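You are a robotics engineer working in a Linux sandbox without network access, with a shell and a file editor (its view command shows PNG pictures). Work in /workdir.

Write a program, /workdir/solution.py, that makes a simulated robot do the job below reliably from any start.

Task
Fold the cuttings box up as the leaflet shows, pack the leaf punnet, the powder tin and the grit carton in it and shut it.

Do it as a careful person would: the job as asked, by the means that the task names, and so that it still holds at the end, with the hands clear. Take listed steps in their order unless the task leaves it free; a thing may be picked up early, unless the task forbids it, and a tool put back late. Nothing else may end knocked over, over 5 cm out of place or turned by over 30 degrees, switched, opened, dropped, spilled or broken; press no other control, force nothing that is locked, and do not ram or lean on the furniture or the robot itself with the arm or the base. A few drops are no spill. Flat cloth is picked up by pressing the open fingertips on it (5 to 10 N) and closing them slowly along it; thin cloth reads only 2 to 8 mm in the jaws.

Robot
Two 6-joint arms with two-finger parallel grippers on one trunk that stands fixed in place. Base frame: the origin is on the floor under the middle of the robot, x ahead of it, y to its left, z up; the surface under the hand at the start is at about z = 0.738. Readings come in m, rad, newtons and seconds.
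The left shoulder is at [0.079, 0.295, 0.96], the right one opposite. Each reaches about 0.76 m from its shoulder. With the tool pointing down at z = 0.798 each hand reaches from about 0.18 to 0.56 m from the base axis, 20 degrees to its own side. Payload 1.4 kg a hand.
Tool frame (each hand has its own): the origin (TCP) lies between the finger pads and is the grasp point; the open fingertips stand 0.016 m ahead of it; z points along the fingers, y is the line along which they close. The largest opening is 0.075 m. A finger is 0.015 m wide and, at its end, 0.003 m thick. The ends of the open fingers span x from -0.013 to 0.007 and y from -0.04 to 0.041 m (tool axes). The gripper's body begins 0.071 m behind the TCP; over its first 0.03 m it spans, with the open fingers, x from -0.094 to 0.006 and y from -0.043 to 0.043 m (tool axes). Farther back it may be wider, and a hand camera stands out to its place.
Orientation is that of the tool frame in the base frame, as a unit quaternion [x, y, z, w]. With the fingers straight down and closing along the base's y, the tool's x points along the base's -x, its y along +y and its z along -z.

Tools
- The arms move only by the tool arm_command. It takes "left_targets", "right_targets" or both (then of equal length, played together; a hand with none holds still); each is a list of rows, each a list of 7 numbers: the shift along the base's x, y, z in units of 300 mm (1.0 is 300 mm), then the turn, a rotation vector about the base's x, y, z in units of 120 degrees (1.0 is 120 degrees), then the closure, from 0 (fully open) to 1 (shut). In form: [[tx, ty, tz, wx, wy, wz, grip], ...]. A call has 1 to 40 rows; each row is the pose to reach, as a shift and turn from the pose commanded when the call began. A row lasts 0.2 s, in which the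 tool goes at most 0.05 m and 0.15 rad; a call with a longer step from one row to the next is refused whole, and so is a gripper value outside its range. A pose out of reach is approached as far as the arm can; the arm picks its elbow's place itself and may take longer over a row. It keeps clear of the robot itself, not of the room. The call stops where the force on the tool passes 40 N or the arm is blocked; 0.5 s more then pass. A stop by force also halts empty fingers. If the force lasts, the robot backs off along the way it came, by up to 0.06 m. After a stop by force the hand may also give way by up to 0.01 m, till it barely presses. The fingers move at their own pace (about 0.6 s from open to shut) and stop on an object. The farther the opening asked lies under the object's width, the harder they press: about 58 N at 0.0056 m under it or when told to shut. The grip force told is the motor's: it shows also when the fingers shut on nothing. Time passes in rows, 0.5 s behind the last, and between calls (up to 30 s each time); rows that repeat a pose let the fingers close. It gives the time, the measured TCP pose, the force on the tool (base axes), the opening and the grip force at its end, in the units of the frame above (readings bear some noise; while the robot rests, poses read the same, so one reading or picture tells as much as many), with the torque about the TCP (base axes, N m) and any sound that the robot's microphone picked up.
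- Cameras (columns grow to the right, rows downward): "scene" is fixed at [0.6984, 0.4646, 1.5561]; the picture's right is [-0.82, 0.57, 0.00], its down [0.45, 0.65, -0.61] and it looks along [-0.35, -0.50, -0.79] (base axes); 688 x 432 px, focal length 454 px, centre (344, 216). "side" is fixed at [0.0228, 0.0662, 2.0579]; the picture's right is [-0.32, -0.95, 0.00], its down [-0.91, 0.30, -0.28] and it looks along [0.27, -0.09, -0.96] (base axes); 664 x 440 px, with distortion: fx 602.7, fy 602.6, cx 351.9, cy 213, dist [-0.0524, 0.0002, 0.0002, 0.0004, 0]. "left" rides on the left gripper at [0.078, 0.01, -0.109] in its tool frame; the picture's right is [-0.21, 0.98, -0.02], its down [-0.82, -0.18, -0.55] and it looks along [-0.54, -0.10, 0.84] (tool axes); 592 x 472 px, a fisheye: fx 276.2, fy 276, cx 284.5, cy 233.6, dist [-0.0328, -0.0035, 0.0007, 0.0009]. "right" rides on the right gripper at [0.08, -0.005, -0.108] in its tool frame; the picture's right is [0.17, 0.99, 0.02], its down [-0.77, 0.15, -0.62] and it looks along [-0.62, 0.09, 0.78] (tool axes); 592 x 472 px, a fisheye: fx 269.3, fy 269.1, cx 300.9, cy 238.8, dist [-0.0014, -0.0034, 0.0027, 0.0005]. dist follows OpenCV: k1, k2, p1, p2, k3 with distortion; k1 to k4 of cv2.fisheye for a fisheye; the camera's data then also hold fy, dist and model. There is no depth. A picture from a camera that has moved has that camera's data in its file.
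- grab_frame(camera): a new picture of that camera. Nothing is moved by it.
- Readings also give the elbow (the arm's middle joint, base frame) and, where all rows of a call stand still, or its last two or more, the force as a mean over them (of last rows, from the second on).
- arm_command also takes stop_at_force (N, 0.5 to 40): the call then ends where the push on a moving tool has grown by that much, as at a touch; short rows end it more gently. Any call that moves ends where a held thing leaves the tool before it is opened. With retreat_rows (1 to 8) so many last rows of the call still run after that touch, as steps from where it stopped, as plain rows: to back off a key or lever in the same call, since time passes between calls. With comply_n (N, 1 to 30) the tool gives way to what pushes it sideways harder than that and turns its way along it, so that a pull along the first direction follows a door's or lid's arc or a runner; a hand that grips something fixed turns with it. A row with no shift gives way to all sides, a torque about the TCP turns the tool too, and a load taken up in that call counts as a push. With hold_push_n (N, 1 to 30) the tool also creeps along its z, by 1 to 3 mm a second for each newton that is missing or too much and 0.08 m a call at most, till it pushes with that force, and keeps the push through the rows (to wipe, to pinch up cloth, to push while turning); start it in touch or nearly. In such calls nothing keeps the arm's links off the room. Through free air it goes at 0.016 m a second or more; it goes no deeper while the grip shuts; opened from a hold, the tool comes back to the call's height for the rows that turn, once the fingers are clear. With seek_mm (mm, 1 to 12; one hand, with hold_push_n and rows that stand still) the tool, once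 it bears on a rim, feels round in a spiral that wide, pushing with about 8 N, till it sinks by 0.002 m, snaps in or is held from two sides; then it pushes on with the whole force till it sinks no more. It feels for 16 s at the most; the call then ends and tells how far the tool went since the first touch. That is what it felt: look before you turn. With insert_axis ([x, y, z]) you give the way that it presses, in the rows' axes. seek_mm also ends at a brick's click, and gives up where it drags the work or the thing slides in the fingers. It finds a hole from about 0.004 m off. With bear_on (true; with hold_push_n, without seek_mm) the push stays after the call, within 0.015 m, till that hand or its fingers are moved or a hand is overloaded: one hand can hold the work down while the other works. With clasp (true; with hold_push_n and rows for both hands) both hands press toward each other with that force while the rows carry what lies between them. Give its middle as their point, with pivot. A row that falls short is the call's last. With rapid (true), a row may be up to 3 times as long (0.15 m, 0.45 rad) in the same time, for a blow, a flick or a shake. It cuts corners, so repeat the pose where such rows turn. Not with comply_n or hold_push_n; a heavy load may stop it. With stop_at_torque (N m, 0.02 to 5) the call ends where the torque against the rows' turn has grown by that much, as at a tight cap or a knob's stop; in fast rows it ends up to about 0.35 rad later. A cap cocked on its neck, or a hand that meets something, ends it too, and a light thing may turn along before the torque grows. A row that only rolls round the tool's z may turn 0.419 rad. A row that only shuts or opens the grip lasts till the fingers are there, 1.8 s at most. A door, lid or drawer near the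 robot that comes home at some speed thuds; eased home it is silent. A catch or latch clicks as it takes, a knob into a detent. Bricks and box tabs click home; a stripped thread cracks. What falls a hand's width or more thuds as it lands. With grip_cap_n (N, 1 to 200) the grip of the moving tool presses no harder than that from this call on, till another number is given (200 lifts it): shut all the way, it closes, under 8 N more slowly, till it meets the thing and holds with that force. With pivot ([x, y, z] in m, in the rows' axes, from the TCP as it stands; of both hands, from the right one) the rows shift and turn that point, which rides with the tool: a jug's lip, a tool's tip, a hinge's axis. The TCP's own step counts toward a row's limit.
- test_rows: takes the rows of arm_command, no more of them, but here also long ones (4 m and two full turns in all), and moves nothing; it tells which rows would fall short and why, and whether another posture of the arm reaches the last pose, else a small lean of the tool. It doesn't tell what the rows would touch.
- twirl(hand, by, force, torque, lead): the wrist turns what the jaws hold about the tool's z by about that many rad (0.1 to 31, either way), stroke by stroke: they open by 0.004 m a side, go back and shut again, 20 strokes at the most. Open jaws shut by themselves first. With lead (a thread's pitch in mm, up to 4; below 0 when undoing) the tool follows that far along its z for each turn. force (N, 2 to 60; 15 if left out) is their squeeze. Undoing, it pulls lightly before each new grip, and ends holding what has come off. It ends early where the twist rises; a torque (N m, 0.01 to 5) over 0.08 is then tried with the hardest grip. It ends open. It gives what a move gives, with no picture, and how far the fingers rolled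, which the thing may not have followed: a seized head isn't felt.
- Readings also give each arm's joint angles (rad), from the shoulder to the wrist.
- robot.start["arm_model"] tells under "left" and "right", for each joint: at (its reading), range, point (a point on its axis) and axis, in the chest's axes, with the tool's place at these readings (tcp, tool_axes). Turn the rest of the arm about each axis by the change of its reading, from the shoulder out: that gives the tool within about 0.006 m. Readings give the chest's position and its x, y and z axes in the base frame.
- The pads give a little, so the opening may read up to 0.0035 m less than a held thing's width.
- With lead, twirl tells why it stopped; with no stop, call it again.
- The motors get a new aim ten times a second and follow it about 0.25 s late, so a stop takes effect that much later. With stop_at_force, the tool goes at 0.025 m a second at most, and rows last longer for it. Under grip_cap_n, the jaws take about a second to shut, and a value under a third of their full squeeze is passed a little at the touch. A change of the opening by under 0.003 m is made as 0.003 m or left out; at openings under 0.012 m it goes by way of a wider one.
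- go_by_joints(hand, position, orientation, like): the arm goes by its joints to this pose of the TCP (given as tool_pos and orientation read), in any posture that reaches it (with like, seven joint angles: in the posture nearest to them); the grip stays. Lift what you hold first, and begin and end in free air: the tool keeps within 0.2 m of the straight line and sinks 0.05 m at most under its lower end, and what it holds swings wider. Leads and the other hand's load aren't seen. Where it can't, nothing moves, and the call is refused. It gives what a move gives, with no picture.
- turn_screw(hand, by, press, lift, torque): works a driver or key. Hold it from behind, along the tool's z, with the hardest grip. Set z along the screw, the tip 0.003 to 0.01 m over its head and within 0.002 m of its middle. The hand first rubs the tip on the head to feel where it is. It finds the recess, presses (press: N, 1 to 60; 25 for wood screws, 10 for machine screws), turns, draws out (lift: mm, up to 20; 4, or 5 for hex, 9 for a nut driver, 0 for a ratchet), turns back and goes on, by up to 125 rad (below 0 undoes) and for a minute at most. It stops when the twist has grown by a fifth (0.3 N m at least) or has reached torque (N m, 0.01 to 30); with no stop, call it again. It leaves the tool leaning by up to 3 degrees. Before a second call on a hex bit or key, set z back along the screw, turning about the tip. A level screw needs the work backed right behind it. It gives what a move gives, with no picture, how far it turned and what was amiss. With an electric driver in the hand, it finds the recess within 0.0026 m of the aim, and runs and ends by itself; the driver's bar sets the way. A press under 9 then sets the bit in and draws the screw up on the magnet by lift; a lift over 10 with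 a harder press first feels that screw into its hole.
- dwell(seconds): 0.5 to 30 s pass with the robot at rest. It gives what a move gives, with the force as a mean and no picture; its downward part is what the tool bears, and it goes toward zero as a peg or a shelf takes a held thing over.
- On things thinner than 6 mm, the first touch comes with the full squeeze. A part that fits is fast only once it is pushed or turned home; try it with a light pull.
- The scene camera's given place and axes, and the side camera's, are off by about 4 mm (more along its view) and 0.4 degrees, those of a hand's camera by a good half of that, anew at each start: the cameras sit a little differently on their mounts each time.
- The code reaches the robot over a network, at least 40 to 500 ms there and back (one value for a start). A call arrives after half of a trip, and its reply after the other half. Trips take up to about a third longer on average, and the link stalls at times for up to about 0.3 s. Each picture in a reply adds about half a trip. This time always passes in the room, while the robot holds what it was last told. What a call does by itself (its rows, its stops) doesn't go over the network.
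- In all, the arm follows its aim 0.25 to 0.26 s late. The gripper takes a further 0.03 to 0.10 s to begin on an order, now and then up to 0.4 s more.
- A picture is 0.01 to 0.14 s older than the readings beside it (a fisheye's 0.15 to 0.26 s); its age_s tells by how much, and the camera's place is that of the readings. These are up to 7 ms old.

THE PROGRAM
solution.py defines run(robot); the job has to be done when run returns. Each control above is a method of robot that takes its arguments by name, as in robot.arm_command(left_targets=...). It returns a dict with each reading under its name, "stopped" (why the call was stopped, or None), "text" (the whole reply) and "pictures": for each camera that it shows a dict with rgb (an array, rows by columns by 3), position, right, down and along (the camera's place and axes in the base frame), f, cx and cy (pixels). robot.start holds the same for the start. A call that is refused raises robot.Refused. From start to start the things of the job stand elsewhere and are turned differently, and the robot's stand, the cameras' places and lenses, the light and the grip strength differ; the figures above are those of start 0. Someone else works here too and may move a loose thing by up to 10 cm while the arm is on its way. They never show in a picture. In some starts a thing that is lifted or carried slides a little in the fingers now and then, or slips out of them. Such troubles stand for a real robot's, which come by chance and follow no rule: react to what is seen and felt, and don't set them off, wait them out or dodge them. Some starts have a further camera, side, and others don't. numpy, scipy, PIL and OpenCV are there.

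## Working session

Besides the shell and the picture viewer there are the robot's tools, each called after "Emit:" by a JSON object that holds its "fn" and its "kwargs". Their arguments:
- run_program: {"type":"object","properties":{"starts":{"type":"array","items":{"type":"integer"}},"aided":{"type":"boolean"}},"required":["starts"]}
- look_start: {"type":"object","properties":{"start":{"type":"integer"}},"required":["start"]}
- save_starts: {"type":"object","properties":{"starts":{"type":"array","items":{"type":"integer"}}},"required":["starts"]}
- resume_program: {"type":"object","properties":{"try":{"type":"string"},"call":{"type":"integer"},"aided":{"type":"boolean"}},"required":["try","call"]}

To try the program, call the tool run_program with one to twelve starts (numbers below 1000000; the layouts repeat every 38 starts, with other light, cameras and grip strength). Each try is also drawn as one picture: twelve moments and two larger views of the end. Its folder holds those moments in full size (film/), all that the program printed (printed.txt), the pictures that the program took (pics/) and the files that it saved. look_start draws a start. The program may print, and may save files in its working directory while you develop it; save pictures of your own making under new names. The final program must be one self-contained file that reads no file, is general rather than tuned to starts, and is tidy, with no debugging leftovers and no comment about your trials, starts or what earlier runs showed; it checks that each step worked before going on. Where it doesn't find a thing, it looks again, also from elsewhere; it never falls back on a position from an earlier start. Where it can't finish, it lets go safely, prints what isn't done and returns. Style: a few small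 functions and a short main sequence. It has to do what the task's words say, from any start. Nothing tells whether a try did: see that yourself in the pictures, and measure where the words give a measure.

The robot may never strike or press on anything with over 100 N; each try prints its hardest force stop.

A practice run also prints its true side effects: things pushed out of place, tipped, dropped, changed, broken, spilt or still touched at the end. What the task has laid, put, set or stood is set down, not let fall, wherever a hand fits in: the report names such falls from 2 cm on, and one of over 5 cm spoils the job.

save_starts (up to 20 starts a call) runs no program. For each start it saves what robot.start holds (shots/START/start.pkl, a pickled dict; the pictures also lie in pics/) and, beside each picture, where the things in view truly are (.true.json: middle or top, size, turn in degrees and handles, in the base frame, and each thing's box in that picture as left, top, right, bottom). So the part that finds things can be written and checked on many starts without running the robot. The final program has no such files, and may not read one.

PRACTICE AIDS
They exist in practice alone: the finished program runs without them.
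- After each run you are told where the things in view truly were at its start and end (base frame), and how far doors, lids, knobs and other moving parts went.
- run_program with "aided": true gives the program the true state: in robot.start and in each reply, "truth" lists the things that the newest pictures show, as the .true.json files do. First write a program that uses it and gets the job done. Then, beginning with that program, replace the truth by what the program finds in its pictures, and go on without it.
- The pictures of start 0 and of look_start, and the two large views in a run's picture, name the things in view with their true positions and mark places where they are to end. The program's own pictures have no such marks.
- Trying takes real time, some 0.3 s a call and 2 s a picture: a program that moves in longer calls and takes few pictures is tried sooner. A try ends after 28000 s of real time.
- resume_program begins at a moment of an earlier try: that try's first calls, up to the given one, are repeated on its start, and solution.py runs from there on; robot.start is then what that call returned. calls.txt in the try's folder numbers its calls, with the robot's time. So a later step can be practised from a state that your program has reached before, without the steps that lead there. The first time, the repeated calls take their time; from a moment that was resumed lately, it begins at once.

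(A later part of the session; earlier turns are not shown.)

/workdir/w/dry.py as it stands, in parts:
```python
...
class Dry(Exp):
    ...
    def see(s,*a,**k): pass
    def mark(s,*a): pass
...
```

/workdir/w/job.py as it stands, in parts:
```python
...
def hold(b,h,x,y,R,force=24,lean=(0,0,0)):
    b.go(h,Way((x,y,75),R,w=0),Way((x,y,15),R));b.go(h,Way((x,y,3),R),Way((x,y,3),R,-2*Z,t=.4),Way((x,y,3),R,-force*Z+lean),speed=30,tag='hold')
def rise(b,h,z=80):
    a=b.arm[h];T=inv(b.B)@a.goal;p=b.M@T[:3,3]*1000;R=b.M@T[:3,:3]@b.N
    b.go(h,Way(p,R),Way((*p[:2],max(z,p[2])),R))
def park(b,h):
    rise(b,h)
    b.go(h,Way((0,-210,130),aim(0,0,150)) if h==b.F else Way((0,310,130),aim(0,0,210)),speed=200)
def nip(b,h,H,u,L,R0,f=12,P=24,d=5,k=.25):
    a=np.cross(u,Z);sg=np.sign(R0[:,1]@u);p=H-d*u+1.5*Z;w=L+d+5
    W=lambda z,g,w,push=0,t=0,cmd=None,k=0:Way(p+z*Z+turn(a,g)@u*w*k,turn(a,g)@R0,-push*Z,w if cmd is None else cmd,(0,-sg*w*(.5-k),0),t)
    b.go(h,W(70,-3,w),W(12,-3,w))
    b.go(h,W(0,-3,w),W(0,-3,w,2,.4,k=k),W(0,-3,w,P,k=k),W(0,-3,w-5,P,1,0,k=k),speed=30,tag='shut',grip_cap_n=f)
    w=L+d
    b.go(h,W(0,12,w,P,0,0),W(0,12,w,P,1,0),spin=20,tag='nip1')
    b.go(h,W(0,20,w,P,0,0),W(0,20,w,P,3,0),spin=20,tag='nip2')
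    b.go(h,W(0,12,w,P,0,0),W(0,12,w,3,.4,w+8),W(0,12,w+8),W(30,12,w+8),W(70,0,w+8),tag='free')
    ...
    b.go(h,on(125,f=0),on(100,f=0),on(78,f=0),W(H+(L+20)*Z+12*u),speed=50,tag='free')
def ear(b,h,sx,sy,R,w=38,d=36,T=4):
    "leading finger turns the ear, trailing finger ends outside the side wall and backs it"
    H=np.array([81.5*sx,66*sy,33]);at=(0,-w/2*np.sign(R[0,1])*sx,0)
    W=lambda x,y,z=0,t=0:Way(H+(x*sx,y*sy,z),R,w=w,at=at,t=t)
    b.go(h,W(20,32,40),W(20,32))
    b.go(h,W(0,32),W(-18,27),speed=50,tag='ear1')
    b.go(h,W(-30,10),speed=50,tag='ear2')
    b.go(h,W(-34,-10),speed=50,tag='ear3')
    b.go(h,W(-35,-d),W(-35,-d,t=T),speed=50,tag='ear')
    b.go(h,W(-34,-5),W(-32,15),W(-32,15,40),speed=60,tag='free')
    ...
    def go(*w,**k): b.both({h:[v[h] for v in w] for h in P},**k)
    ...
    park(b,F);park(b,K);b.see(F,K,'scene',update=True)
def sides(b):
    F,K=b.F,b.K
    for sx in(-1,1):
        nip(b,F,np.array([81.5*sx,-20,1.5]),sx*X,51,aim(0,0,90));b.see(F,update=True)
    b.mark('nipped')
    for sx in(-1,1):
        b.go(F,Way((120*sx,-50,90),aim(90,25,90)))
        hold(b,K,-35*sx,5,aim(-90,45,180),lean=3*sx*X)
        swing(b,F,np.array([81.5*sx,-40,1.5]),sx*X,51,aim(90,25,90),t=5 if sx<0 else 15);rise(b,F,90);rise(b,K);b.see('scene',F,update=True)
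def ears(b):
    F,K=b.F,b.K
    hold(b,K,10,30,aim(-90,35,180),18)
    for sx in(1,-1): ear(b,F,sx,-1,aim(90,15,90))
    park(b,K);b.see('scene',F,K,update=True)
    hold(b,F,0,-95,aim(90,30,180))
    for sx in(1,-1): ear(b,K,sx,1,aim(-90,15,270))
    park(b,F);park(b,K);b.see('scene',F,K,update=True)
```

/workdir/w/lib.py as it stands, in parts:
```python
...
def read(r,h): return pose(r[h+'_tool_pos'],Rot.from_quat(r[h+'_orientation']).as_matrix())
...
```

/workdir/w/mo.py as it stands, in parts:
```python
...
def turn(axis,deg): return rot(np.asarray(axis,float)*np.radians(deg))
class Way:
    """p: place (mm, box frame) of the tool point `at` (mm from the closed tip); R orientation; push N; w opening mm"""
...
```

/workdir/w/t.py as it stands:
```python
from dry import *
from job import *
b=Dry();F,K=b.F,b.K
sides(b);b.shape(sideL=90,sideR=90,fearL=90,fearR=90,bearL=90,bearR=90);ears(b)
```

Emit:
{"fn": "run_program", "kwargs": {"starts": [8,23], "aided": true}}

```text
start 8: the program ran to its end; ended at 205 s after 86 calls; force stops 0; side effects: none; picture: runs/034_start8/film.png
truly, at the start (base frame, m): cuttings box middle [0.362, 0.004, 0.738], turned 9.0 degrees; leaf punnet middle [0.302, 0.389, 0.747], turned -18.0 degrees; cuttings box inside top [0.362, 0.005, 0.739], turned 9.0 degrees; powder tin middle [0.399, -0.397, 0.747], turned -16.0 degrees; grit carton middle [0.509, 0.319, 0.746], turned 33.0 degrees; cuttings box left front ear middle [0.271, -0.107, 0.738], turned to -0.0 degrees (shut 90.0, open 0.0); cuttings box left side middle [0.256, -0.013, 0.738], turned to -0.0 degrees (shut 90.0, open 0.0); cuttings box front wall middle [0.377, -0.09, 0.738], turned to -0.0 degrees (shut 90.0, open 0.0); cuttings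 box lid middle [0.333, 0.186, 0.738], turned to 0.0 degrees (shut 90.0, open 0.0); cuttings box wall top middle [0.381, -0.118, 0.738], turned to -0.0 degrees (shut 90.0, open 0.0); cuttings box left lid wing middle [0.238, 0.174, 0.738], turned to 0.0 degrees (shut 90.0, open 0.0); cuttings box back wall middle [0.347, 0.097, 0.738], turned to -0.0 degrees (shut 90.0, open 0.0); cuttings box left back ear middle [0.241, 0.08, 0.738], turned to 0.0 degrees (shut 90.0, open 0.0); cuttings box inner wall middle [0.386, -0.146, 0.738], turned to -0.0 degrees (shut 90.0, open 0.0); cuttings box lid flap middle [0.32, 0.27, 0.738], turned to 0.0 degrees (shut 90.0, open 0.0); cuttings box right lid wing middle [0.427, 0.204, 0.738], turned to 0.0 degrees (shut 90.0, open 0.0)
truly, at the end (base frame, m): cuttings box middle [0.378, -0.041, 0.738], turned 4.0 degrees; leaf punnet middle [0.302, 0.389, 0.747], turned -18.0 degrees; cuttings box inside top [0.378, -0.04, 0.739], turned 4.0 degrees; powder tin middle [0.399, -0.397, 0.747], turned -16.0 degrees; grit carton middle [0.509, 0.319, 0.746], turned 33.0 degrees; cuttings box lid flap middle [0.357, 0.227, 0.738], turned to 0.0 degrees (shut 90.0, open 0.0); cuttings box inner wall middle [0.389, -0.193, 0.738], turned to 0.1 degrees (shut 90.0, open 0.0); cuttings box wall top middle [0.387, -0.165, 0.738], turned to 0.2 degrees (shut 90.0, open 0.0); cuttings box front wall middle [0.385, -0.136, 0.738], turned to 0.0 degrees (shut 90.0, open 0.0); cuttings box lid middle [0.364, 0.142, 0.738], turned to 0.1 degrees (shut 90.0, open 0.0); cuttings box right front ear middle [0.481, -0.129, 0.759], turned to 1.0 degrees (shut 90.0, open 0.0); cuttings box left front ear middle [0.28, -0.144, 0.746], turned to 0.2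 degrees (shut 90.0, open 0.0); cuttings box left lid wing middle [0.268, 0.138, 0.738], turned to 0.1 degrees (shut 90.0, open 0.0); cuttings box right lid wing middle [0.459, 0.153, 0.738], turned to 0.0 degrees (shut 90.0, open 0.0); cuttings box back wall middle [0.371, 0.053, 0.738], turned to -0.1 degrees (shut 90.0, open 0.0); cuttings box right side middle [0.474, -0.034, 0.759], turned to 53.8 degrees (shut 90.0, open 0.0)
truly, parts that move: cuttings box left front ear turns from 90 (shut) to 0 (open) degrees: -0 at the start, -0 to 0.2 on the way, 0.2 at the end; cuttings box left side turns from 90 (shut) to 0 (open) degrees: -0 at the start, -0 to 37.5 on the way, 17.8 at the end; cuttings box front wall turns from 90 (shut) to 0 (open) degrees: -0 at the start, -0 to 0.1 on the way, 0 at the end; cuttings box lid turns from 90 (shut) to 0 (open) degrees: 0 at the start, 0 to 0.1 on the way, 0.1 at the end; cuttings box wall top turns from 90 (shut) to 0 (open) degrees: -0 at the start, -0 to 0.2 on the way, 0.2 at the end; cuttings box left lid wing turns from 90 (shut) to 0 (open) degrees: 0 at the start, 0 to 0.1 on the way, 0.1 at the end; cuttings box back wall turns from 90 (shut) to 0 (open) degrees: -0 at the start, -0.1 to -0 on the way, -0.1 at the end; cuttings box left back ear turns from 90 (shut) to 0 (open) degrees: 0 at the start, 0 to 0 on the way, 0 at the end

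start 23: the program ran to its end; ended at 209 s after 86 calls; force stops 0; side effects: none; picture: runs/034_start23/film.png
truly, at the start (base frame, m): cuttings box middle [0.337, 0.042, 0.733], turned -179.0 degrees; leaf punnet middle [0.285, 0.298, 0.742], turned -20.0 degrees; cuttings box inside top [0.337, 0.04, 0.735], turned -179.0 degrees; powder tin middle [0.382, 0.264, 0.743], turned 85.0 degrees; grit carton middle [0.371, -0.407, 0.742], turned 44.0 degrees; cuttings box inner wall middle [0.334, 0.194, 0.733], turned to -0.0 degrees (shut 90.0, open 0.0); cuttings box wall top middle [0.335, 0.166, 0.733], turned to -0.0 degrees (shut 90.0, open 0.0); cuttings box front wall middle [0.335, 0.137, 0.733], turned to -0.0 degrees (shut 90.0, open 0.0); cuttings box right back ear middle [0.231, -0.054, 0.733], turned to 0.0 degrees (shut 90.0, open 0.0); cuttings box left front ear middle [0.442, 0.139, 0.733], turned to -0.0 degrees (shut 90.0, open 0.0); cuttings box right lid wing middle [0.244, -0.147, 0.733], turned to 0.0 degrees (shut 90.0, open 0.0); cuttings box right front ear middle [0.228, 0.135, 0.733], turned to -0.0 degrees (shut 90.0, open 0.0); cuttings box back wall middle [0.338, -0.053, 0.733], turned to -0.0 degrees (shut 90.0, open 0.0); cuttings box lid middle [0.34, -0.142, 0.733], turned to 0.0 degrees (shut 90.0, open 0.0); cuttings box right side middle [0.23, 0.04, 0.733], turned to -0.0 degrees (shut 90.0, open 0.0); cuttings box left side middle [0.444, 0.044, 0.733], turned to -0.0 degrees (shut 90.0, open 0.0)
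truly, at the end (base frame, m): cuttings box middle [0.37, 0.046, 0.733], turned 178.0 degrees; leaf punnet middle [0.285, 0.298, 0.742], turned -20.0 degrees; cuttings box inside top [0.37, 0.044, 0.735], turned 178.0 degrees; powder tin middle [0.382, 0.264, 0.743], turned 85.0 degrees; grit carton middle [0.371, -0.407, 0.742], turned 44.0 degrees; cuttings box lid flap middle [0.359, -0.223, 0.733], turned to 0.0 degrees (shut 90.0, open 0.0); cuttings box inner wall middle [0.376, 0.198, 0.733], turned to -0.0 degrees (shut 90.0, open 0.0); cuttings box wall top middle [0.375, 0.169, 0.733], turned to 0.2 degrees (shut 90.0, open 0.0); cuttings box front wall middle [0.374, 0.141, 0.733], turned to 0.0 degrees (shut 90.0, open 0.0); cuttings box lid middle [0.362, -0.138, 0.733], turned to 0.1 degrees (shut 90.0, open 0.0); cuttings box left front ear middle [0.469, 0.137, 0.754], turned to 1.1 degrees (shut 90.0, open 0.0); cuttings box right front ear middle [0.268, 0.145, 0.741], turned to 0.0 degrees (shut 90.0, open 0.0); cuttings box right lid wing middle [0.266, -0.137, 0.733], turned to 0.1 degrees (shut 90.0, open 0.0); cuttings box left lid wing middle [0.458, -0.145, 0.733], turned to 0.0 degrees (shut 90.0, open 0.0); cuttings box back wall middle [0.366, -0.049, 0.733], turned to -0.1 degrees (shut 90.0, open 0.0); cuttings box left side middle [0.466, 0.042, 0.754], turned to 54.8 degrees (shut 90.0, open 0.0)
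truly, parts that move: cuttings box inner wall turns from 90 (shut) to 0 (open) degrees: -0 at the start, -0 to -0 on the way, -0 at the end; cuttings box wall top turns from 90 (shut) to 0 (open) degrees: -0 at the start, -0 to 0.2 on the way, 0.2 at the end; cuttings box front wall turns from 90 (shut) to 0 (open) degrees: -0 at the start, -0 to 0.1 on the way, 0 at the end; cuttings box right back ear turns from 90 (shut) to 0 (open) degrees: 0 at the start, 0 to 0 on the way, 0 at the end; cuttings box left front ear turns from 90 (shut) to 0 (open) degrees: -0 at the start, -0 to 4.4 on the way, 1.1 at the end; cuttings box right lid wing turns from 90 (shut) to 0 (open) degrees: 0 at the start, 0 to 0.1 on the way, 0.1 at the end; cuttings box right front ear turns from 90 (shut) to 0 (open) degrees: -0 at the start, -0 to -0 on the way, 0 at the end; cuttings box back wall turns from 90 (shut) to 0 (open) degrees: -0 at the start, -0.1 to -0 on the way, -0.1 at the end
```

```bash
cd /workdir && ./lg | sed -E 's/F \[[^]]*\] //' | grep -v -e drag
```

```text
== runs/034_start23/log.txt
10 box [-31. -1. 1.] -179.0 0 
12 shut l want [-90.5 -20. 2.3] is [-89.9 -16.8 -2.2] w 54.9 
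13 nip1 l want [-76.5 -20. 3. ] is [-73.7 -17.1 -0.9] w 54.6 sideL=16
14 nip2 l want [-76.5 -20. 3. ] is [-71. -18.5 -2.4] w 53.9 sideL=25
15 free l want [-76.5 -20. 73. ] is [-76.9 -20.1 73.5] w 64.4 sideL=10
16 box [-1. -1. 1.] -179.0 0 sideL=10
18 shut l want [ 90.5 -20. 2.3] is [ 94.1 -22.3 -0.2] w 53.2 sideL=10
19 nip1 l want [ 76.5 -20. 3. ] is [ 78.9 -21.5 -0.1] w 52.5 sideR=16 sideL=10
20 nip2 l want [ 76.5 -20. 3. ] is [ 70.1 -16.6 -8.3] w 0.3 sideR=3 sideL=10
21 free l want [ 76.5 -20. 73. ] is [ 76.5 -20.3 73.3] w 64.4 sideR=5 sideL=10
22 box [3. 2. 1.] 179.0 0 sideR=5 sideL=10
MARK nipped 22
25 hold r want [35. 5. 3.] is [33. 7.6 -2.2] w 0.0 sideR=5 sideL=10
27 edge l want [-128.5 -40. 0. ] is [-127.9 -39. 0.8] w 43.7 sideR=5 sideL=7
28 under l want [-102.3 -40. 34.5] is [-113.2 -39.6 34.9] w 43.4 sideR=5 sideL=49
29 over l want [-47.8 -40. 21.1] is [-75.3 -36.5 30.8] w 43.7 sideR=5 sideL=97
30 free l want [-93.5 -40. 72.5] is [-94.7 -40.7 73.8] w 43.4 sideR=5 sideL=55
34 box [ 0. -0. 1.] 179.0 0 sideR=5 sideL=55
37 hold r want [-35. 5. 3.] is [-32.3 7.2 -4.1] w 0.0 sideR=5 sideL=42
39 edge l want [128.5 -40. 0. ] is [137.1 -41.7 1.4] w 43.7 sideR=5 sideL=42
40 under l want [102.3 -40. 34.5] is [120.7 -41.4 30. ] w 43.7 sideR=38 sideL=41
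41 over l want [ 47.8 -40. 21.1] is [119.6 -45.9 17.3] w 44.1 sideR=23 sideL=40
42 free l want [ 93.5 -40. 72.5] is [ 91.6 -37.5 75.3] w 43.4 sideR=19 sideL=40
46 box [-3. -2. 1.] 178.0 0 sideR=19 sideL=43
MARK sides 46
48 hold r want [10. 30. 3.] is [13.5 34.3 -0.8] w 0.0 sideR=19 sideL=43
50 ear1 l want [ 63.5 -93. 33. ] is [ 62.3 -93.3 32.4] w 37.4 sideR=19 sideL=43
51 ear2 l want [ 51.5 -76. 33. ] is [ 51.1 -75.9 31.6] w 37.4 sideR=19 sideL=43
52 ear3 l want [ 47.5 -56. 33. ] is [ 46.5 -55.4 32.8] w 37.4 sideR=19 sideL=43
53 ear l want [ 46.5 -30. 33. ] is [ 46.2 -29.6 33.1] w 37.4 sideR=19 sideL=43
54 free l want [ 49.5 -81. 73. ] is [ 47.4 -78.7 76.5] w 37.4 sideR=19 sideL=43
56 ear1 l want [-63.5 -93. 33. ] is [-71.1 -92.5 36.5] w 37.4 sideR=19 fearL=3 sideL=56
57 ear2 l want [-51.5 -76. 33. ] is [-65.3 -80.9 36.9] w 37.4 sideR=19 fearL=4 sideL=65
58 ear3 l want [-47.5 -56. 33. ] is [-64.8 -70. 36.9] w 37.4 sideR=19 fearL=2 sideL=65
59 ear l want [-46.5 -30. 33. ] is [-64.4 -67. 37. ] w 37.4 sideR=19 fearL=4 sideL=65
60 free l want [-49.5 -81. 73. ] is [-51.9 -81.4 75.3] w 37.4 sideR=19 fearL=1 sideL=55
65 box [-1. -1. 1.] 178.0 0 sideR=19 fearL=1 sideL=55
67 hold l want [ 0. -95. 3.] is [ 3.3 -97.9 -1. ] w 0.0 sideR=19 fearL=1 sideL=55
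69 ear1 r want [63.5 93. 33. ] is [63.9 93. 32.5] w 38.1 sideR=19 fearL=1 sideL=55
70 ear2 r want [51.5 76. 33. ] is [52.6 75.9 33.1] w 38.1 sideR=19 fearL=1 sideL=55
71 ear3 r want [47.5 56. 33. ] is [48.9 56. 32.3] w 38.1 sideR=19 fearL=1 sideL=55
72 ear r want [46.5 30. 33. ] is [46.1 30.3 32.2] w 38.1 sideR=19 fearL=1 sideL=55
73 free r want [49.5 81. 73. ] is [47.7 80.8 75.3] w 38.1 sideR=19 fearL=1 sideL=55
75 ear1 r want [-63.5 93. 33. ] is [-68.8 94. 34. ] w 38.1 sideR=19 fearL=1 sideL=58 bearL=4
76 ear2 r want [-51.5 76. 33. ] is [-59.7 81.8 34.2] w 38.1 sideR=19 fearL=1 sideL=70 bearL=4
77 ear3 r want [-47.5 56. 33. ] is [-58.1 72. 35.3] w 38.1 sideR=19 fearL=1 sideL=72 bearL=3
78 ear r want [-46.5 30. 33. ] is [-58.5 69.9 35.7] w 38.1 sideR=19 fearL=1 sideL=71 bearL=5
79 free r want [-49.5 81. 73. ] is [-50.4 81.8 74.1] w 38.1 sideR=19 fearL=1 sideL=55 bearL=1
86 box [-0. -0. 1.] 178.0 0 sideR=19 fearL=1 sideL=55 bearL=1
MARK ears 86
== runs/034_start8/log.txt
10 box [ 9. -44. 1.] 3.0 0 
12 shut r want [-90.5 -20. 2.3] is [-90.2 -16.4 -4.1] w 58.0 
13 nip1 r want [-76.5 -20. 3. ] is [-72.3 -17. -2.7] w 57.3 sideR=17
14 nip2 r want [-76.5 -20. 3. ] is [-50.6 -18.7 -10.7] w 0.0 sideR=6
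15 free r want [-76.5 -20. 73. ] is [-75.3 -22. 69.8] w 63.8 sideR=6
16 box [1. 0. 1.] 3.0 0 sideR=6
18 shut r want [ 90.5 -20. 2.3] is [ 94.3 -20.1 -1.5] w 53.1 sideR=6
19 nip1 r want [ 76.5 -20. 3. ] is [ 80.1 -20.1 -1.4] w 50.0 sideL=16 sideR=6
20 nip2 r want [ 76.5 -20. 3. ] is [ 67.7 -17.2 -9.1] w 0.6 sideL=3 sideR=6
21 free r want [ 76.5 -20. 73. ] is [ 77. -20. 73.3] w 63.7 sideL=4 sideR=6
22 box [-5. 1. 1.] 3.0 0 sideL=4 sideR=6
MARK nipped 22
25 hold l want [35. 5. 3.] is [33. 6.9 -2.1] w 0.0 sideL=4 sideR=6
27 edge r want [-128.5 -40. 0. ] is [-128.2 -38.8 0.3] w 45.1 sideL=4 sideR=4
28 under r want [-102.3 -40. 34.5] is [-113.5 -39.5 35.8] w 44.9 sideL=4 sideR=48
29 over r want [-47.8 -40. 21.1] is [-76. -36.6 31.7] w 44.9 sideL=4 sideR=94
30 free r want [-93.5 -40. 72.5] is [-96.1 -41.5 73.9] w 44.7 sideL=4 sideR=54
34 box [ 0. -1. 1.] 3.0 0 sideL=4 sideR=54
37 hold l want [-35. 5. 3.] is [-32.1 6.5 -3.9] w 0.0 sideL=4 sideR=42
39 edge r want [128.5 -40. 0. ] is [129.1 -43.5 2.7] w 45.1 sideL=4 sideR=42
40 under r want [102.3 -40. 34.5] is [119.4 -43.8 30.2] w 44.9 sideL=38 sideR=42
41 over r want [ 47.8 -40. 21.1] is [119.2 -48.7 15.2] w 45.5 sideL=20 sideR=41
42 free r want [ 93.5 -40. 72.5] is [ 92. -38.4 75. ] w 44.7 sideL=18 sideR=41
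46 box [ 3. -1. 1.] 4.0 0 sideL=18 sideR=42
MARK sides 46
48 hold l want [10. 30. 3.] is [12.5 34.1 -0.4] w 0.0 sideL=18 sideR=42
50 ear1 r want [ 63.5 -93. 33. ] is [ 63.4 -93.4 32.7] w 38.8 sideL=18 sideR=42
51 ear2 r want [ 51.5 -76. 33. ] is [ 51.4 -75.8 33.1] w 38.8 sideL=18 sideR=42
52 ear3 r want [ 47.5 -56. 33. ] is [ 47.7 -55.6 32.9] w 38.8 sideL=18 sideR=42
53 ear r want [ 46.5 -30. 33. ] is [ 47.4 -30. 32.4] w 38.8 sideL=18 sideR=42
54 free r want [ 49.5 -81. 73. ] is [ 48.9 -79.6 75.9] w 38.8 sideL=18 sideR=42
56 ear1 r want [-63.5 -93. 33. ] is [-71.1 -92.8 35.9] w 38.9 sideL=18 fearR=3 sideR=55
57 ear2 r want [-51.5 -76. 33. ] is [-64.9 -81.7 36.5] w 38.9 sideL=18 fearR=4 sideR=64
58 ear3 r want [-47.5 -56. 33. ] is [-63.5 -69.9 37. ] w 39.1 sideL=18 fearR=2 sideR=67
59 ear r want [-46.5 -30. 33. ] is [-63.9 -66.9 37.3] w 39.1 sideL=18 fearR=4 sideR=66
60 free r want [-49.5 -81. 73. ] is [-50.7 -82.7 74.8] w 38.8 sideL=18 fearR=1 sideR=54
65 box [ 1. -1. 1.] 4.0 0 sideL=18 fearR=1 sideR=54
67 hold r want [ 0. -95. 3.] is [ 4.9 -98.1 -2.5] w 0.0 sideL=18 fearR=1 sideR=54
69 ear1 l want [63.5 93. 33. ] is [63.9 93.7 32.2] w 37.9 sideL=18 fearR=1 sideR=54
70 ear2 l want [51.5 76. 33. ] is [51.7 74.7 32.6] w 37.9 sideL=18 fearR=1 sideR=54
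71 ear3 l want [47.5 56. 33. ] is [47.8 55.3 32.9] w 37.9 sideL=18 fearR=1 sideR=54
72 ear l want [46.5 30. 33. ] is [46.9 29.7 33. ] w 37.9 sideL=18 fearR=1 sideR=54
73 free l want [49.5 81. 73. ] is [47.9 79.4 75.3] w 37.9 sideL=18 fearR=1 sideR=54
75 ear1 l want [-63.5 93. 33. ] is [-69.5 93.2 33.6] w 38.1 sideL=18 fearR=1 bearR=4 sideR=57
76 ear2 l want [-51.5 76. 33. ] is [-61.2 80.9 33.9] w 38.1 sideL=18 fearR=1 bearR=4 sideR=68
77 ear3 l want [-47.5 56. 33. ] is [-59.2 72.2 35. ] w 38.1 sideL=18 fearR=1 bearR=2 sideR=71
78 ear l want [-46.5 30. 33. ] is [-60. 70.4 34.8] w 38.2 sideL=18 fearR=1 bearR=4 sideR=69
79 free l want [-49.5 81. 73. ] is [-51.6 82.3 74.9] w 37.9 sideL=18 fearR=1 sideR=54
86 box [0. 0. 1.] 4.0 0 sideL=18 fearR=1 sideR=54
MARK ears 86
```

```bash
cd /workdir && ./lg | grep -E " (edge|under|over|ear[123]?) " | head -24 | cut -c1-150; grep -E "^ *(2[7-9]|30|39|4[01])\b" runs/034_start23/calls.txt | cut -c1-100; ls runs/034_start23/film
```

```text
27 edge l want [-128.5 -40. 0. ] is [-127.9 -39. 0.8] F [-10.6 0.6 1.3] w 43.7 sideR=5 sideL=7
28 under l want [-102.3 -40. 34.5] is [-113.2 -39.6 34.9] F [-9.3 1.8 -3.3] w 43.4 sideR=5 sideL=49
29 over l want [-47.8 -40. 21.1] is [-75.3 -36.5 30.8] F [-4.9 -0.2 1.8] w 43.7 sideR=5 sideL=97
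39 edge l want [128.5 -40. 0. ] is [137.1 -41.7 1.4] F [ 7.9 -5.1 9.4] w 43.7 sideR=5 sideL=42
40 under l want [102.3 -40. 34.5] is [120.7 -41.4 30. ] F [ 5.3 0.1 -1.4] w 43.7 sideR=38 sideL=41
41 over l want [ 47.8 -40. 21.1] is [119.6 -45.9 17.3] F [11.5 0.8 4.1] w 44.1 sideR=23 sideL=40
50 ear1 l want [ 63.5 -93. 33. ] is [ 62.3 -93.3 32.4] F [ 1.9 -1.1 0. ] w 37.4 sideR=19 sideL=43
51 ear2 l want [ 51.5 -76. 33. ] is [ 51.1 -75.9 31.6] F [ 4.7 -2.4 1.2] w 37.4 sideR=19 sideL=43
52 ear3 l want [ 47.5 -56. 33. ] is [ 46.5 -55.4 32.8] F [ 2.6 -3. 0.1] w 37.4 sideR=19 sideL=43
53 ear l want [ 46.5 -30. 33. ] is [ 46.2 -29.6 33.1] F [ 0.7 -0.6 0. ] w 37.4 sideR=19 sideL=43
56 ear1 l want [-63.5 -93. 33. ] is [-71.1 -92.5 36.5] F [-6.8 0.6 -0.4] w 37.4 sideR=19 fearL=3 sideL=56
57 ear2 l want [-51.5 -76. 33. ] is [-65.3 -80.9 36.9] F [-3.2 -1. 0.1] w 37.4 sideR=19 fearL=4 sideL=65
58 ear3 l want [-47.5 -56. 33. ] is [-64.8 -70. 36.9] F [-4.6 -2.6 1.2] w 37.4 sideR=19 fearL=2 sideL=65
59 ear l want [-46.5 -30. 33. ] is [-64.4 -67. 37. ] F [-0.7 -7.7 2.6] w 37.4 sideR=19 fearL=4 sideL=65
69 ear1 r want [63.5 93. 33. ] is [63.9 93. 32.5] F [3.2 3.2 1.5] w 38.1 sideR=19 fearL=1 sideL=55
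70 ear2 r want [51.5 76. 33. ] is [52.6 75.9 33.1] F [2. 1.9 0.1] w 38.1 sideR=19 fearL=1 sideL=55
71 ear3 r want [47.5 56. 33. ] is [48.9 56. 32.3] F [1.9 2.5 0.4] w 38.1 sideR=19 fearL=1 sideL=55
72 ear r want [46.5 30. 33. ] is [46.1 30.3 32.2] F [0.5 0.9 0.3] w 38.1 sideR=19 fearL=1 sideL=55
75 ear1 r want [-63.5 93. 33. ] is [-68.8 94. 34. ] F [-4.9 -1.7 -1. ] w 38.1 sideR=19 fearL=1 sideL=58 bearL=4
76 ear2 r want [-51.5 76. 33. ] is [-59.7 81.8 34.2] F [1.2 3.3 1.2] w 38.1 sideR=19 fearL=1 sideL=70 bearL=4
77 ear3 r want [-47.5 56. 33. ] is [-58.1 72. 35.3] F [1. 6. 1.7] w 38.1 sideR=19 fearL=1 sideL=72 bearL=3
78 ear r want [-46.5 30. 33. ] is [-58.5 69.9 35.7] F [-1.5 7.2 2.6] w 38.1 sideR=19 fearL=1 sideL=71 bearL=5
27 edge r want [-128.5 -40. 0. ] is [-128.2 -38.8 0.3] F [-10.1 1.7 0.8] w 45.1 sideL=4 sideR=4
28 under r want [-102.3 -40. 34.5] is [-113.5 -39.5 35.8] F [-6.8 -0.1 -1.8] w 44.9 sideL=4 sideR=48
27 67.3 s arm_command
28 70.0 s arm_command
29 78.1 s arm_command
30 80.9 s arm_command
39 98.7 s arm_command
40 101.3 s arm_command
41 109.4 s arm_command
00_0s.png
01_17s.png
02_31s.png
03_53s.png
04_78s.png
05_86s.png
06_109s.png
07_117s.png
08_142s.png
09_170s.png
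10_190s.png
11_209s.png
```

```bash
cd /workdir
python - <<'EOF'
s=open('w/job.py').read()
new='''def nip(b,h,H,u,L,R0,f=15,P=26,d=5,k=.2,A=.2):
    a=np.cross(u,Z);sg=np.sign(R0[:,1]@u);p=H-d*u+1.5*Z;w=L+d+5
    W=lambda z,g,w,push=0,t=0,cmd=None,k=0:Way(p+z*Z+turn(a,g)@u*w*k,turn(a,g)@R0,-push*Z-A*max(push-4,0)*u,w if cmd is None else cmd,(0,-sg*w*(.5-k),0),t)
    b.go(h,W(70,-3,w),W(12,-3,w))
    b.go(h,W(0,-3,w),W(0,-3,w,2,.4,k=k),W(0,-3,w,P,k=k),W(0,-3,w-5,P,1,0,k=k),speed=30,tag='shut',grip_cap_n=f)
    w=L+d
    b.go(h,W(0,15,w,P,0,0),W(0,15,w,P,1,0),spin=20,tag='nip1')
    b.go(h,W(0,28,w,P,0,0),W(0,28,w,P,3,0),spin=20,tag='nip2')
    b.go(h,W(0,15,w,P,0,0),W(0,15,w,3,.4,w+8),W(0,15,w+8),W(30,15,w+8),W(70,0,w+8),tag='free')
def swing(b,h,H,u,L,R0,w=48,t=10,top=172,T=0,M=160,g0=15):
    a=np.cross(u,Z);sg=np.sign(R0[:,1]@u);e=L*u-1.5*Z;n=turn(a,-t)@-u
    W=lambda p,push=(0,0,0),s=0,w=w:Way(p,turn(a,-t)@R0,push,w,(3*np.sign(-R0[2,0].round(2)),w/2*sg,0),s)
    up=lambda g,f=0,out=0,z=0:W(H+turn(a,g)@e-11*turn(a,-t)@Z+out*u+z*Z,f*M/L*turn(a,-20)@n)
    def on(g,f,s=0): Q=turn(a,g);return W(H+Q@(e-11*u),Q@Z*f*M/(L-11),s)
    b.go(h,up(g0,0,12,70),up(g0,0,12,10))
    b.go(h,up(g0,0,10),up(g0,0,-3),speed=30,tag='edge')
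    b.go(h,up(g0+3,.6),up(35,1.2),speed=30,tag='up35')
    b.go(h,up(55,1.05),up(90-t,1.05),speed=40,tag='up80')
    b.go(h,on(105,1),on(125,1.1),speed=40,tag='on125')
    b.go(h,on(150,1.2),on(top,1.4),on(top,1.4,T),speed=40,tag='over')
    b.go(h,on(135,.5),on(100,.1),on(78,0),W(H+(L+20)*Z+12*u),speed=50,tag='free')
'''
s=s[:s.index('def nip(')]+new+s[s.index('def ear('):s.index('def sides')]+'''def sides(b):
    F,K=b.F,b.K
    for sx in(1,-1):
        nip(b,F,np.array([81.5*sx,-20,1.5]),sx*X,51,aim(0,0,90));b.see(F,update=True)
    b.mark('nipped')
    b.go(F,Way((-120,-50,90),aim(90,25,90)))
    hold(b,K,17,15,aim(-90,45,180))
    for sx in(-1,1):
        swing(b,F,np.array([81.5*sx,-35,1.5]),sx*X,51,aim(90,25,90),t=5 if sx<0 else 15);rise(b,F,80);b.see(F,update=True)
def ears(b):
    F,K=b.F,b.K
    for sx in(1,-1): ear(b,F,sx,-1,aim(90,15,90))
    park(b,K);b.see('scene',F,K,update=True)
    hold(b,F,0,-95,aim(90,30,180))
    for sx in(1,-1): ear(b,K,sx,1,aim(-90,15,270))
    park(b,F);park(b,K);b.see('scene',F,K,update=True)
'''
open('w/job.py','w').write(s)
EOF
cd w; python t.py | awk '$0~/IK/ || $0~/j[1-6] +-/ || $0~/arms +[12]?[0-9] /'
```

```text
(no output)
```

Emit:
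{"fn": "run_program", "kwargs": {"starts": [8,23], "aided": true}}

```text
start 8: the program ran to its end; ended at 181 s after 81 calls; force stops 0; side effects: none; picture: runs/035_start8/film.png
truly, at the start (base frame, m): cuttings box middle [0.362, 0.004, 0.738], turned 9.0 degrees; leaf punnet middle [0.302, 0.389, 0.747], turned -18.0 degrees; cuttings box inside top [0.362, 0.005, 0.739], turned 9.0 degrees; powder tin middle [0.399, -0.397, 0.747], turned -16.0 degrees; grit carton middle [0.509, 0.319, 0.746], turned 33.0 degrees; cuttings box left front ear middle [0.271, -0.107, 0.738], turned to -0.0 degrees (shut 90.0, open 0.0); cuttings box left side middle [0.256, -0.013, 0.738], turned to -0.0 degrees (shut 90.0, open 0.0); cuttings box front wall middle [0.377, -0.09, 0.738], turned to -0.0 degrees (shut 90.0, open 0.0); cuttings box lid middle [0.333, 0.186, 0.738], turned to 0.0 degrees (shut 90.0, open 0.0); cuttings box wall top middle [0.381, -0.118, 0.738], turned to -0.0 degrees (shut 90.0, open 0.0); cuttings box left lid wing middle [0.238, 0.174, 0.738], turned to 0.0 degrees (shut 90.0, open 0.0); cuttings box back wall middle [0.347, 0.097, 0.738], turned to -0.0 degrees (shut 90.0, open 0.0); cuttings box left back ear middle [0.241, 0.08, 0.738], turned to 0.0 degrees (shut 90.0, open 0.0); cuttings box inner wall middle [0.386, -0.146, 0.738], turned to -0.0 degrees (shut 90.0, open 0.0); cuttings box lid flap middle [0.32, 0.27, 0.738], turned to 0.0 degrees (shut 90.0, open 0.0); cuttings box right lid wing middle [0.427, 0.204, 0.738], turned to 0.0 degrees (shut 90.0, open 0.0)
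truly, at the end (base frame, m): cuttings box middle [0.371, -0.039, 0.738], turned 2.0 degrees; leaf punnet middle [0.302, 0.389, 0.747], turned -18.0 degrees; cuttings box inside top [0.371, -0.038, 0.739], turned 2.0 degrees; powder tin middle [0.399, -0.397, 0.747], turned -16.0 degrees; grit carton middle [0.509, 0.319, 0.746], turned 33.0 degrees; cuttings box lid flap middle [0.36, 0.23, 0.738], turned to 0.0 degrees (shut 90.0, open 0.0); cuttings box inner wall middle [0.378, -0.191, 0.738], turned to 0.0 degrees (shut 90.0, open 0.0); cuttings box wall top middle [0.377, -0.163, 0.738], turned to 0.2 degrees (shut 90.0, open 0.0); cuttings box front wall middle [0.375, -0.134, 0.738], turned to 0.0 degrees (shut 90.0, open 0.0); cuttings box lid middle [0.364, 0.145, 0.738], turned to 0.1 degrees (shut 90.0, open 0.0); cuttings box left front ear middle [0.282, -0.137, 0.761], turned to -13.5 degrees (shut 90.0, open 0.0); cuttings box right front ear middle [0.472, -0.13, 0.758], turned to 1.0 degrees (shut 90.0, open 0.0); cuttings box left lid wing middle [0.268, 0.144, 0.738], turned to 0.0 degrees (shut 90.0, open 0.0); cuttings box right lid wing middle [0.46, 0.152, 0.738], turned to 0.0 degrees (shut 90.0, open 0.0); cuttings box left side middle [0.284, -0.043, 0.763], turned to 77.1 degrees (shut 90.0, open 0.0); cuttings box back wall middle [0.367, 0.055, 0.738], turned to -0.1 degrees (shut 90.0, open 0.0)
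truly, parts that move: cuttings box left front ear turns from 90 (shut) to 0 (open) degrees: -0 at the start, -29.6 to -0 on the way, -13.5 at the end; cuttings box left side turns from 90 (shut) to 0 (open) degrees: -0 at the start, -0 to 148.1 on the way, 77.1 at the end; cuttings box front wall turns from 90 (shut) to 0 (open) degrees: -0 at the start, -0 to 0.3 on the way, 0 at the end; cuttings box lid turns from 90 (shut) to 0 (open) degrees: 0 at the start, 0 to 0.1 on the way, 0.1 at the end; cuttings box wall top turns from 90 (shut) to 0 (open) degrees: -0 at the start, -0 to 0.2 on the way, 0.2 at the end; cuttings box left lid wing turns from 90 (shut) to 0 (open) degrees: 0 at the start, 0 to 0 on the way, 0 at the end; cuttings box back wall turns from 90 (shut) to 0 (open) degrees: -0 at the start, -0.5 to -0 on the way, -0.1 at the end; cuttings box left back ear turns from 90 (shut) to 0 (open) degrees: 0 at the start, -29.6 to 0 on the way, -13.5 at the end

start 23: the program ran to its end; ended at 185 s after 81 calls; force stops 0; side effects: none; picture: runs/035_start23/film.png
truly, at the start (base frame, m): cuttings box middle [0.337, 0.042, 0.733], turned -179.0 degrees; leaf punnet middle [0.285, 0.298, 0.742], turned -20.0 degrees; cuttings box inside top [0.337, 0.04, 0.735], turned -179.0 degrees; powder tin middle [0.382, 0.264, 0.743], turned 85.0 degrees; grit carton middle [0.371, -0.407, 0.742], turned 44.0 degrees; cuttings box inner wall middle [0.334, 0.194, 0.733], turned to -0.0 degrees (shut 90.0, open 0.0); cuttings box wall top middle [0.335, 0.166, 0.733], turned to -0.0 degrees (shut 90.0, open 0.0); cuttings box front wall middle [0.335, 0.137, 0.733], turned to -0.0 degrees (shut 90.0, open 0.0); cuttings box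 right back ear middle [0.231, -0.054, 0.733], turned to 0.0 degrees (shut 90.0, open 0.0); cuttings box left front ear middle [0.442, 0.139, 0.733], turned to -0.0 degrees (shut 90.0, open 0.0); cuttings box right lid wing middle [0.244, -0.147, 0.733], turned to 0.0 degrees (shut 90.0, open 0.0); cuttings box right front ear middle [0.228, 0.135, 0.733], turned to -0.0 degrees (shut 90.0, open 0.0); cuttings box back wall middle [0.338, -0.053, 0.733], turned to -0.0 degrees (shut 90.0, open 0.0); cuttings box lid middle [0.34, -0.142, 0.733], turned to 0.0 degrees (shut 90.0, open 0.0); cuttings box right side middle [0.23, 0.04, 0.733], turned to -0.0 degrees (shut 90.0, open 0.0); cuttings box left side middle [0.444, 0.044, 0.733], turned to -0.0 degrees (shut 90.0, open 0.0)
truly, at the end (base frame, m): cuttings box middle [0.367, 0.044, 0.733], turned -179.0 degrees; leaf punnet middle [0.285, 0.298, 0.742], turned -20.0 degrees; cuttings box inside top [0.367, 0.043, 0.735], turned -179.0 degrees; powder tin middle [0.382, 0.264, 0.743], turned 85.0 degrees; grit carton middle [0.371, -0.407, 0.742], turned 44.0 degrees; cuttings box lid flap middle [0.373, -0.225, 0.733], turned to 0.0 degrees (shut 90.0, open 0.0); cuttings box inner wall middle [0.364, 0.197, 0.733], turned to -0.0 degrees (shut 90.0, open 0.0); cuttings box wall top middle [0.365, 0.168, 0.733], turned to 0.2 degrees (shut 90.0, open 0.0); cuttings box front wall middle [0.365, 0.139, 0.733], turned to 0.0 degrees (shut 90.0, open 0.0); cuttings box lid middle [0.371, -0.14, 0.733], turned to 0.1 degrees (shut 90.0, open 0.0); cuttings box right front ear middle [0.271, 0.136, 0.756], turned to -15.7 degrees (shut 90.0, open 0.0); cuttings box left front ear middle [0.462, 0.141, 0.753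], turned to 1.1 degrees (shut 90.0, open 0.0); cuttings box right lid wing middle [0.275, -0.145, 0.733], turned to 0.1 degrees (shut 90.0, open 0.0); cuttings box left lid wing middle [0.467, -0.141, 0.733], turned to 0.0 degrees (shut 90.0, open 0.0); cuttings box right side middle [0.28, 0.043, 0.758], turned to 77.7 degrees (shut 90.0, open 0.0); cuttings box back wall middle [0.369, -0.05, 0.733], turned to -0.1 degrees (shut 90.0, open 0.0)
truly, parts that move: cuttings box inner wall turns from 90 (shut) to 0 (open) degrees: -0 at the start, -0 to -0 on the way, -0 at the end; cuttings box wall top turns from 90 (shut) to 0 (open) degrees: -0 at the start, -0 to 0.2 on the way, 0.2 at the end; cuttings box front wall turns from 90 (shut) to 0 (open) degrees: -0 at the start, -0 to 0.3 on the way, 0 at the end; cuttings box right back ear turns from 90 (shut) to 0 (open) degrees: 0 at the start, -30.1 to 0 on the way, -15.6 at the end; cuttings box left front ear turns from 90 (shut) to 0 (open) degrees: -0 at the start, -0 to 4.7 on the way, 1.1 at the end; cuttings box right lid wing turns from 90 (shut) to 0 (open) degrees: 0 at the start, 0 to 0.1 on the way, 0.1 at the end; cuttings box right front ear turns from 90 (shut) to 0 (open) degrees: -0 at the start, -30.1 to -0 on the way, -15.7 at the end; cuttings box back wall turns from 90 (shut) to 0 (open) degrees: -0 at the start, -0.4 to -0 on the way, -0.1 at the end
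```

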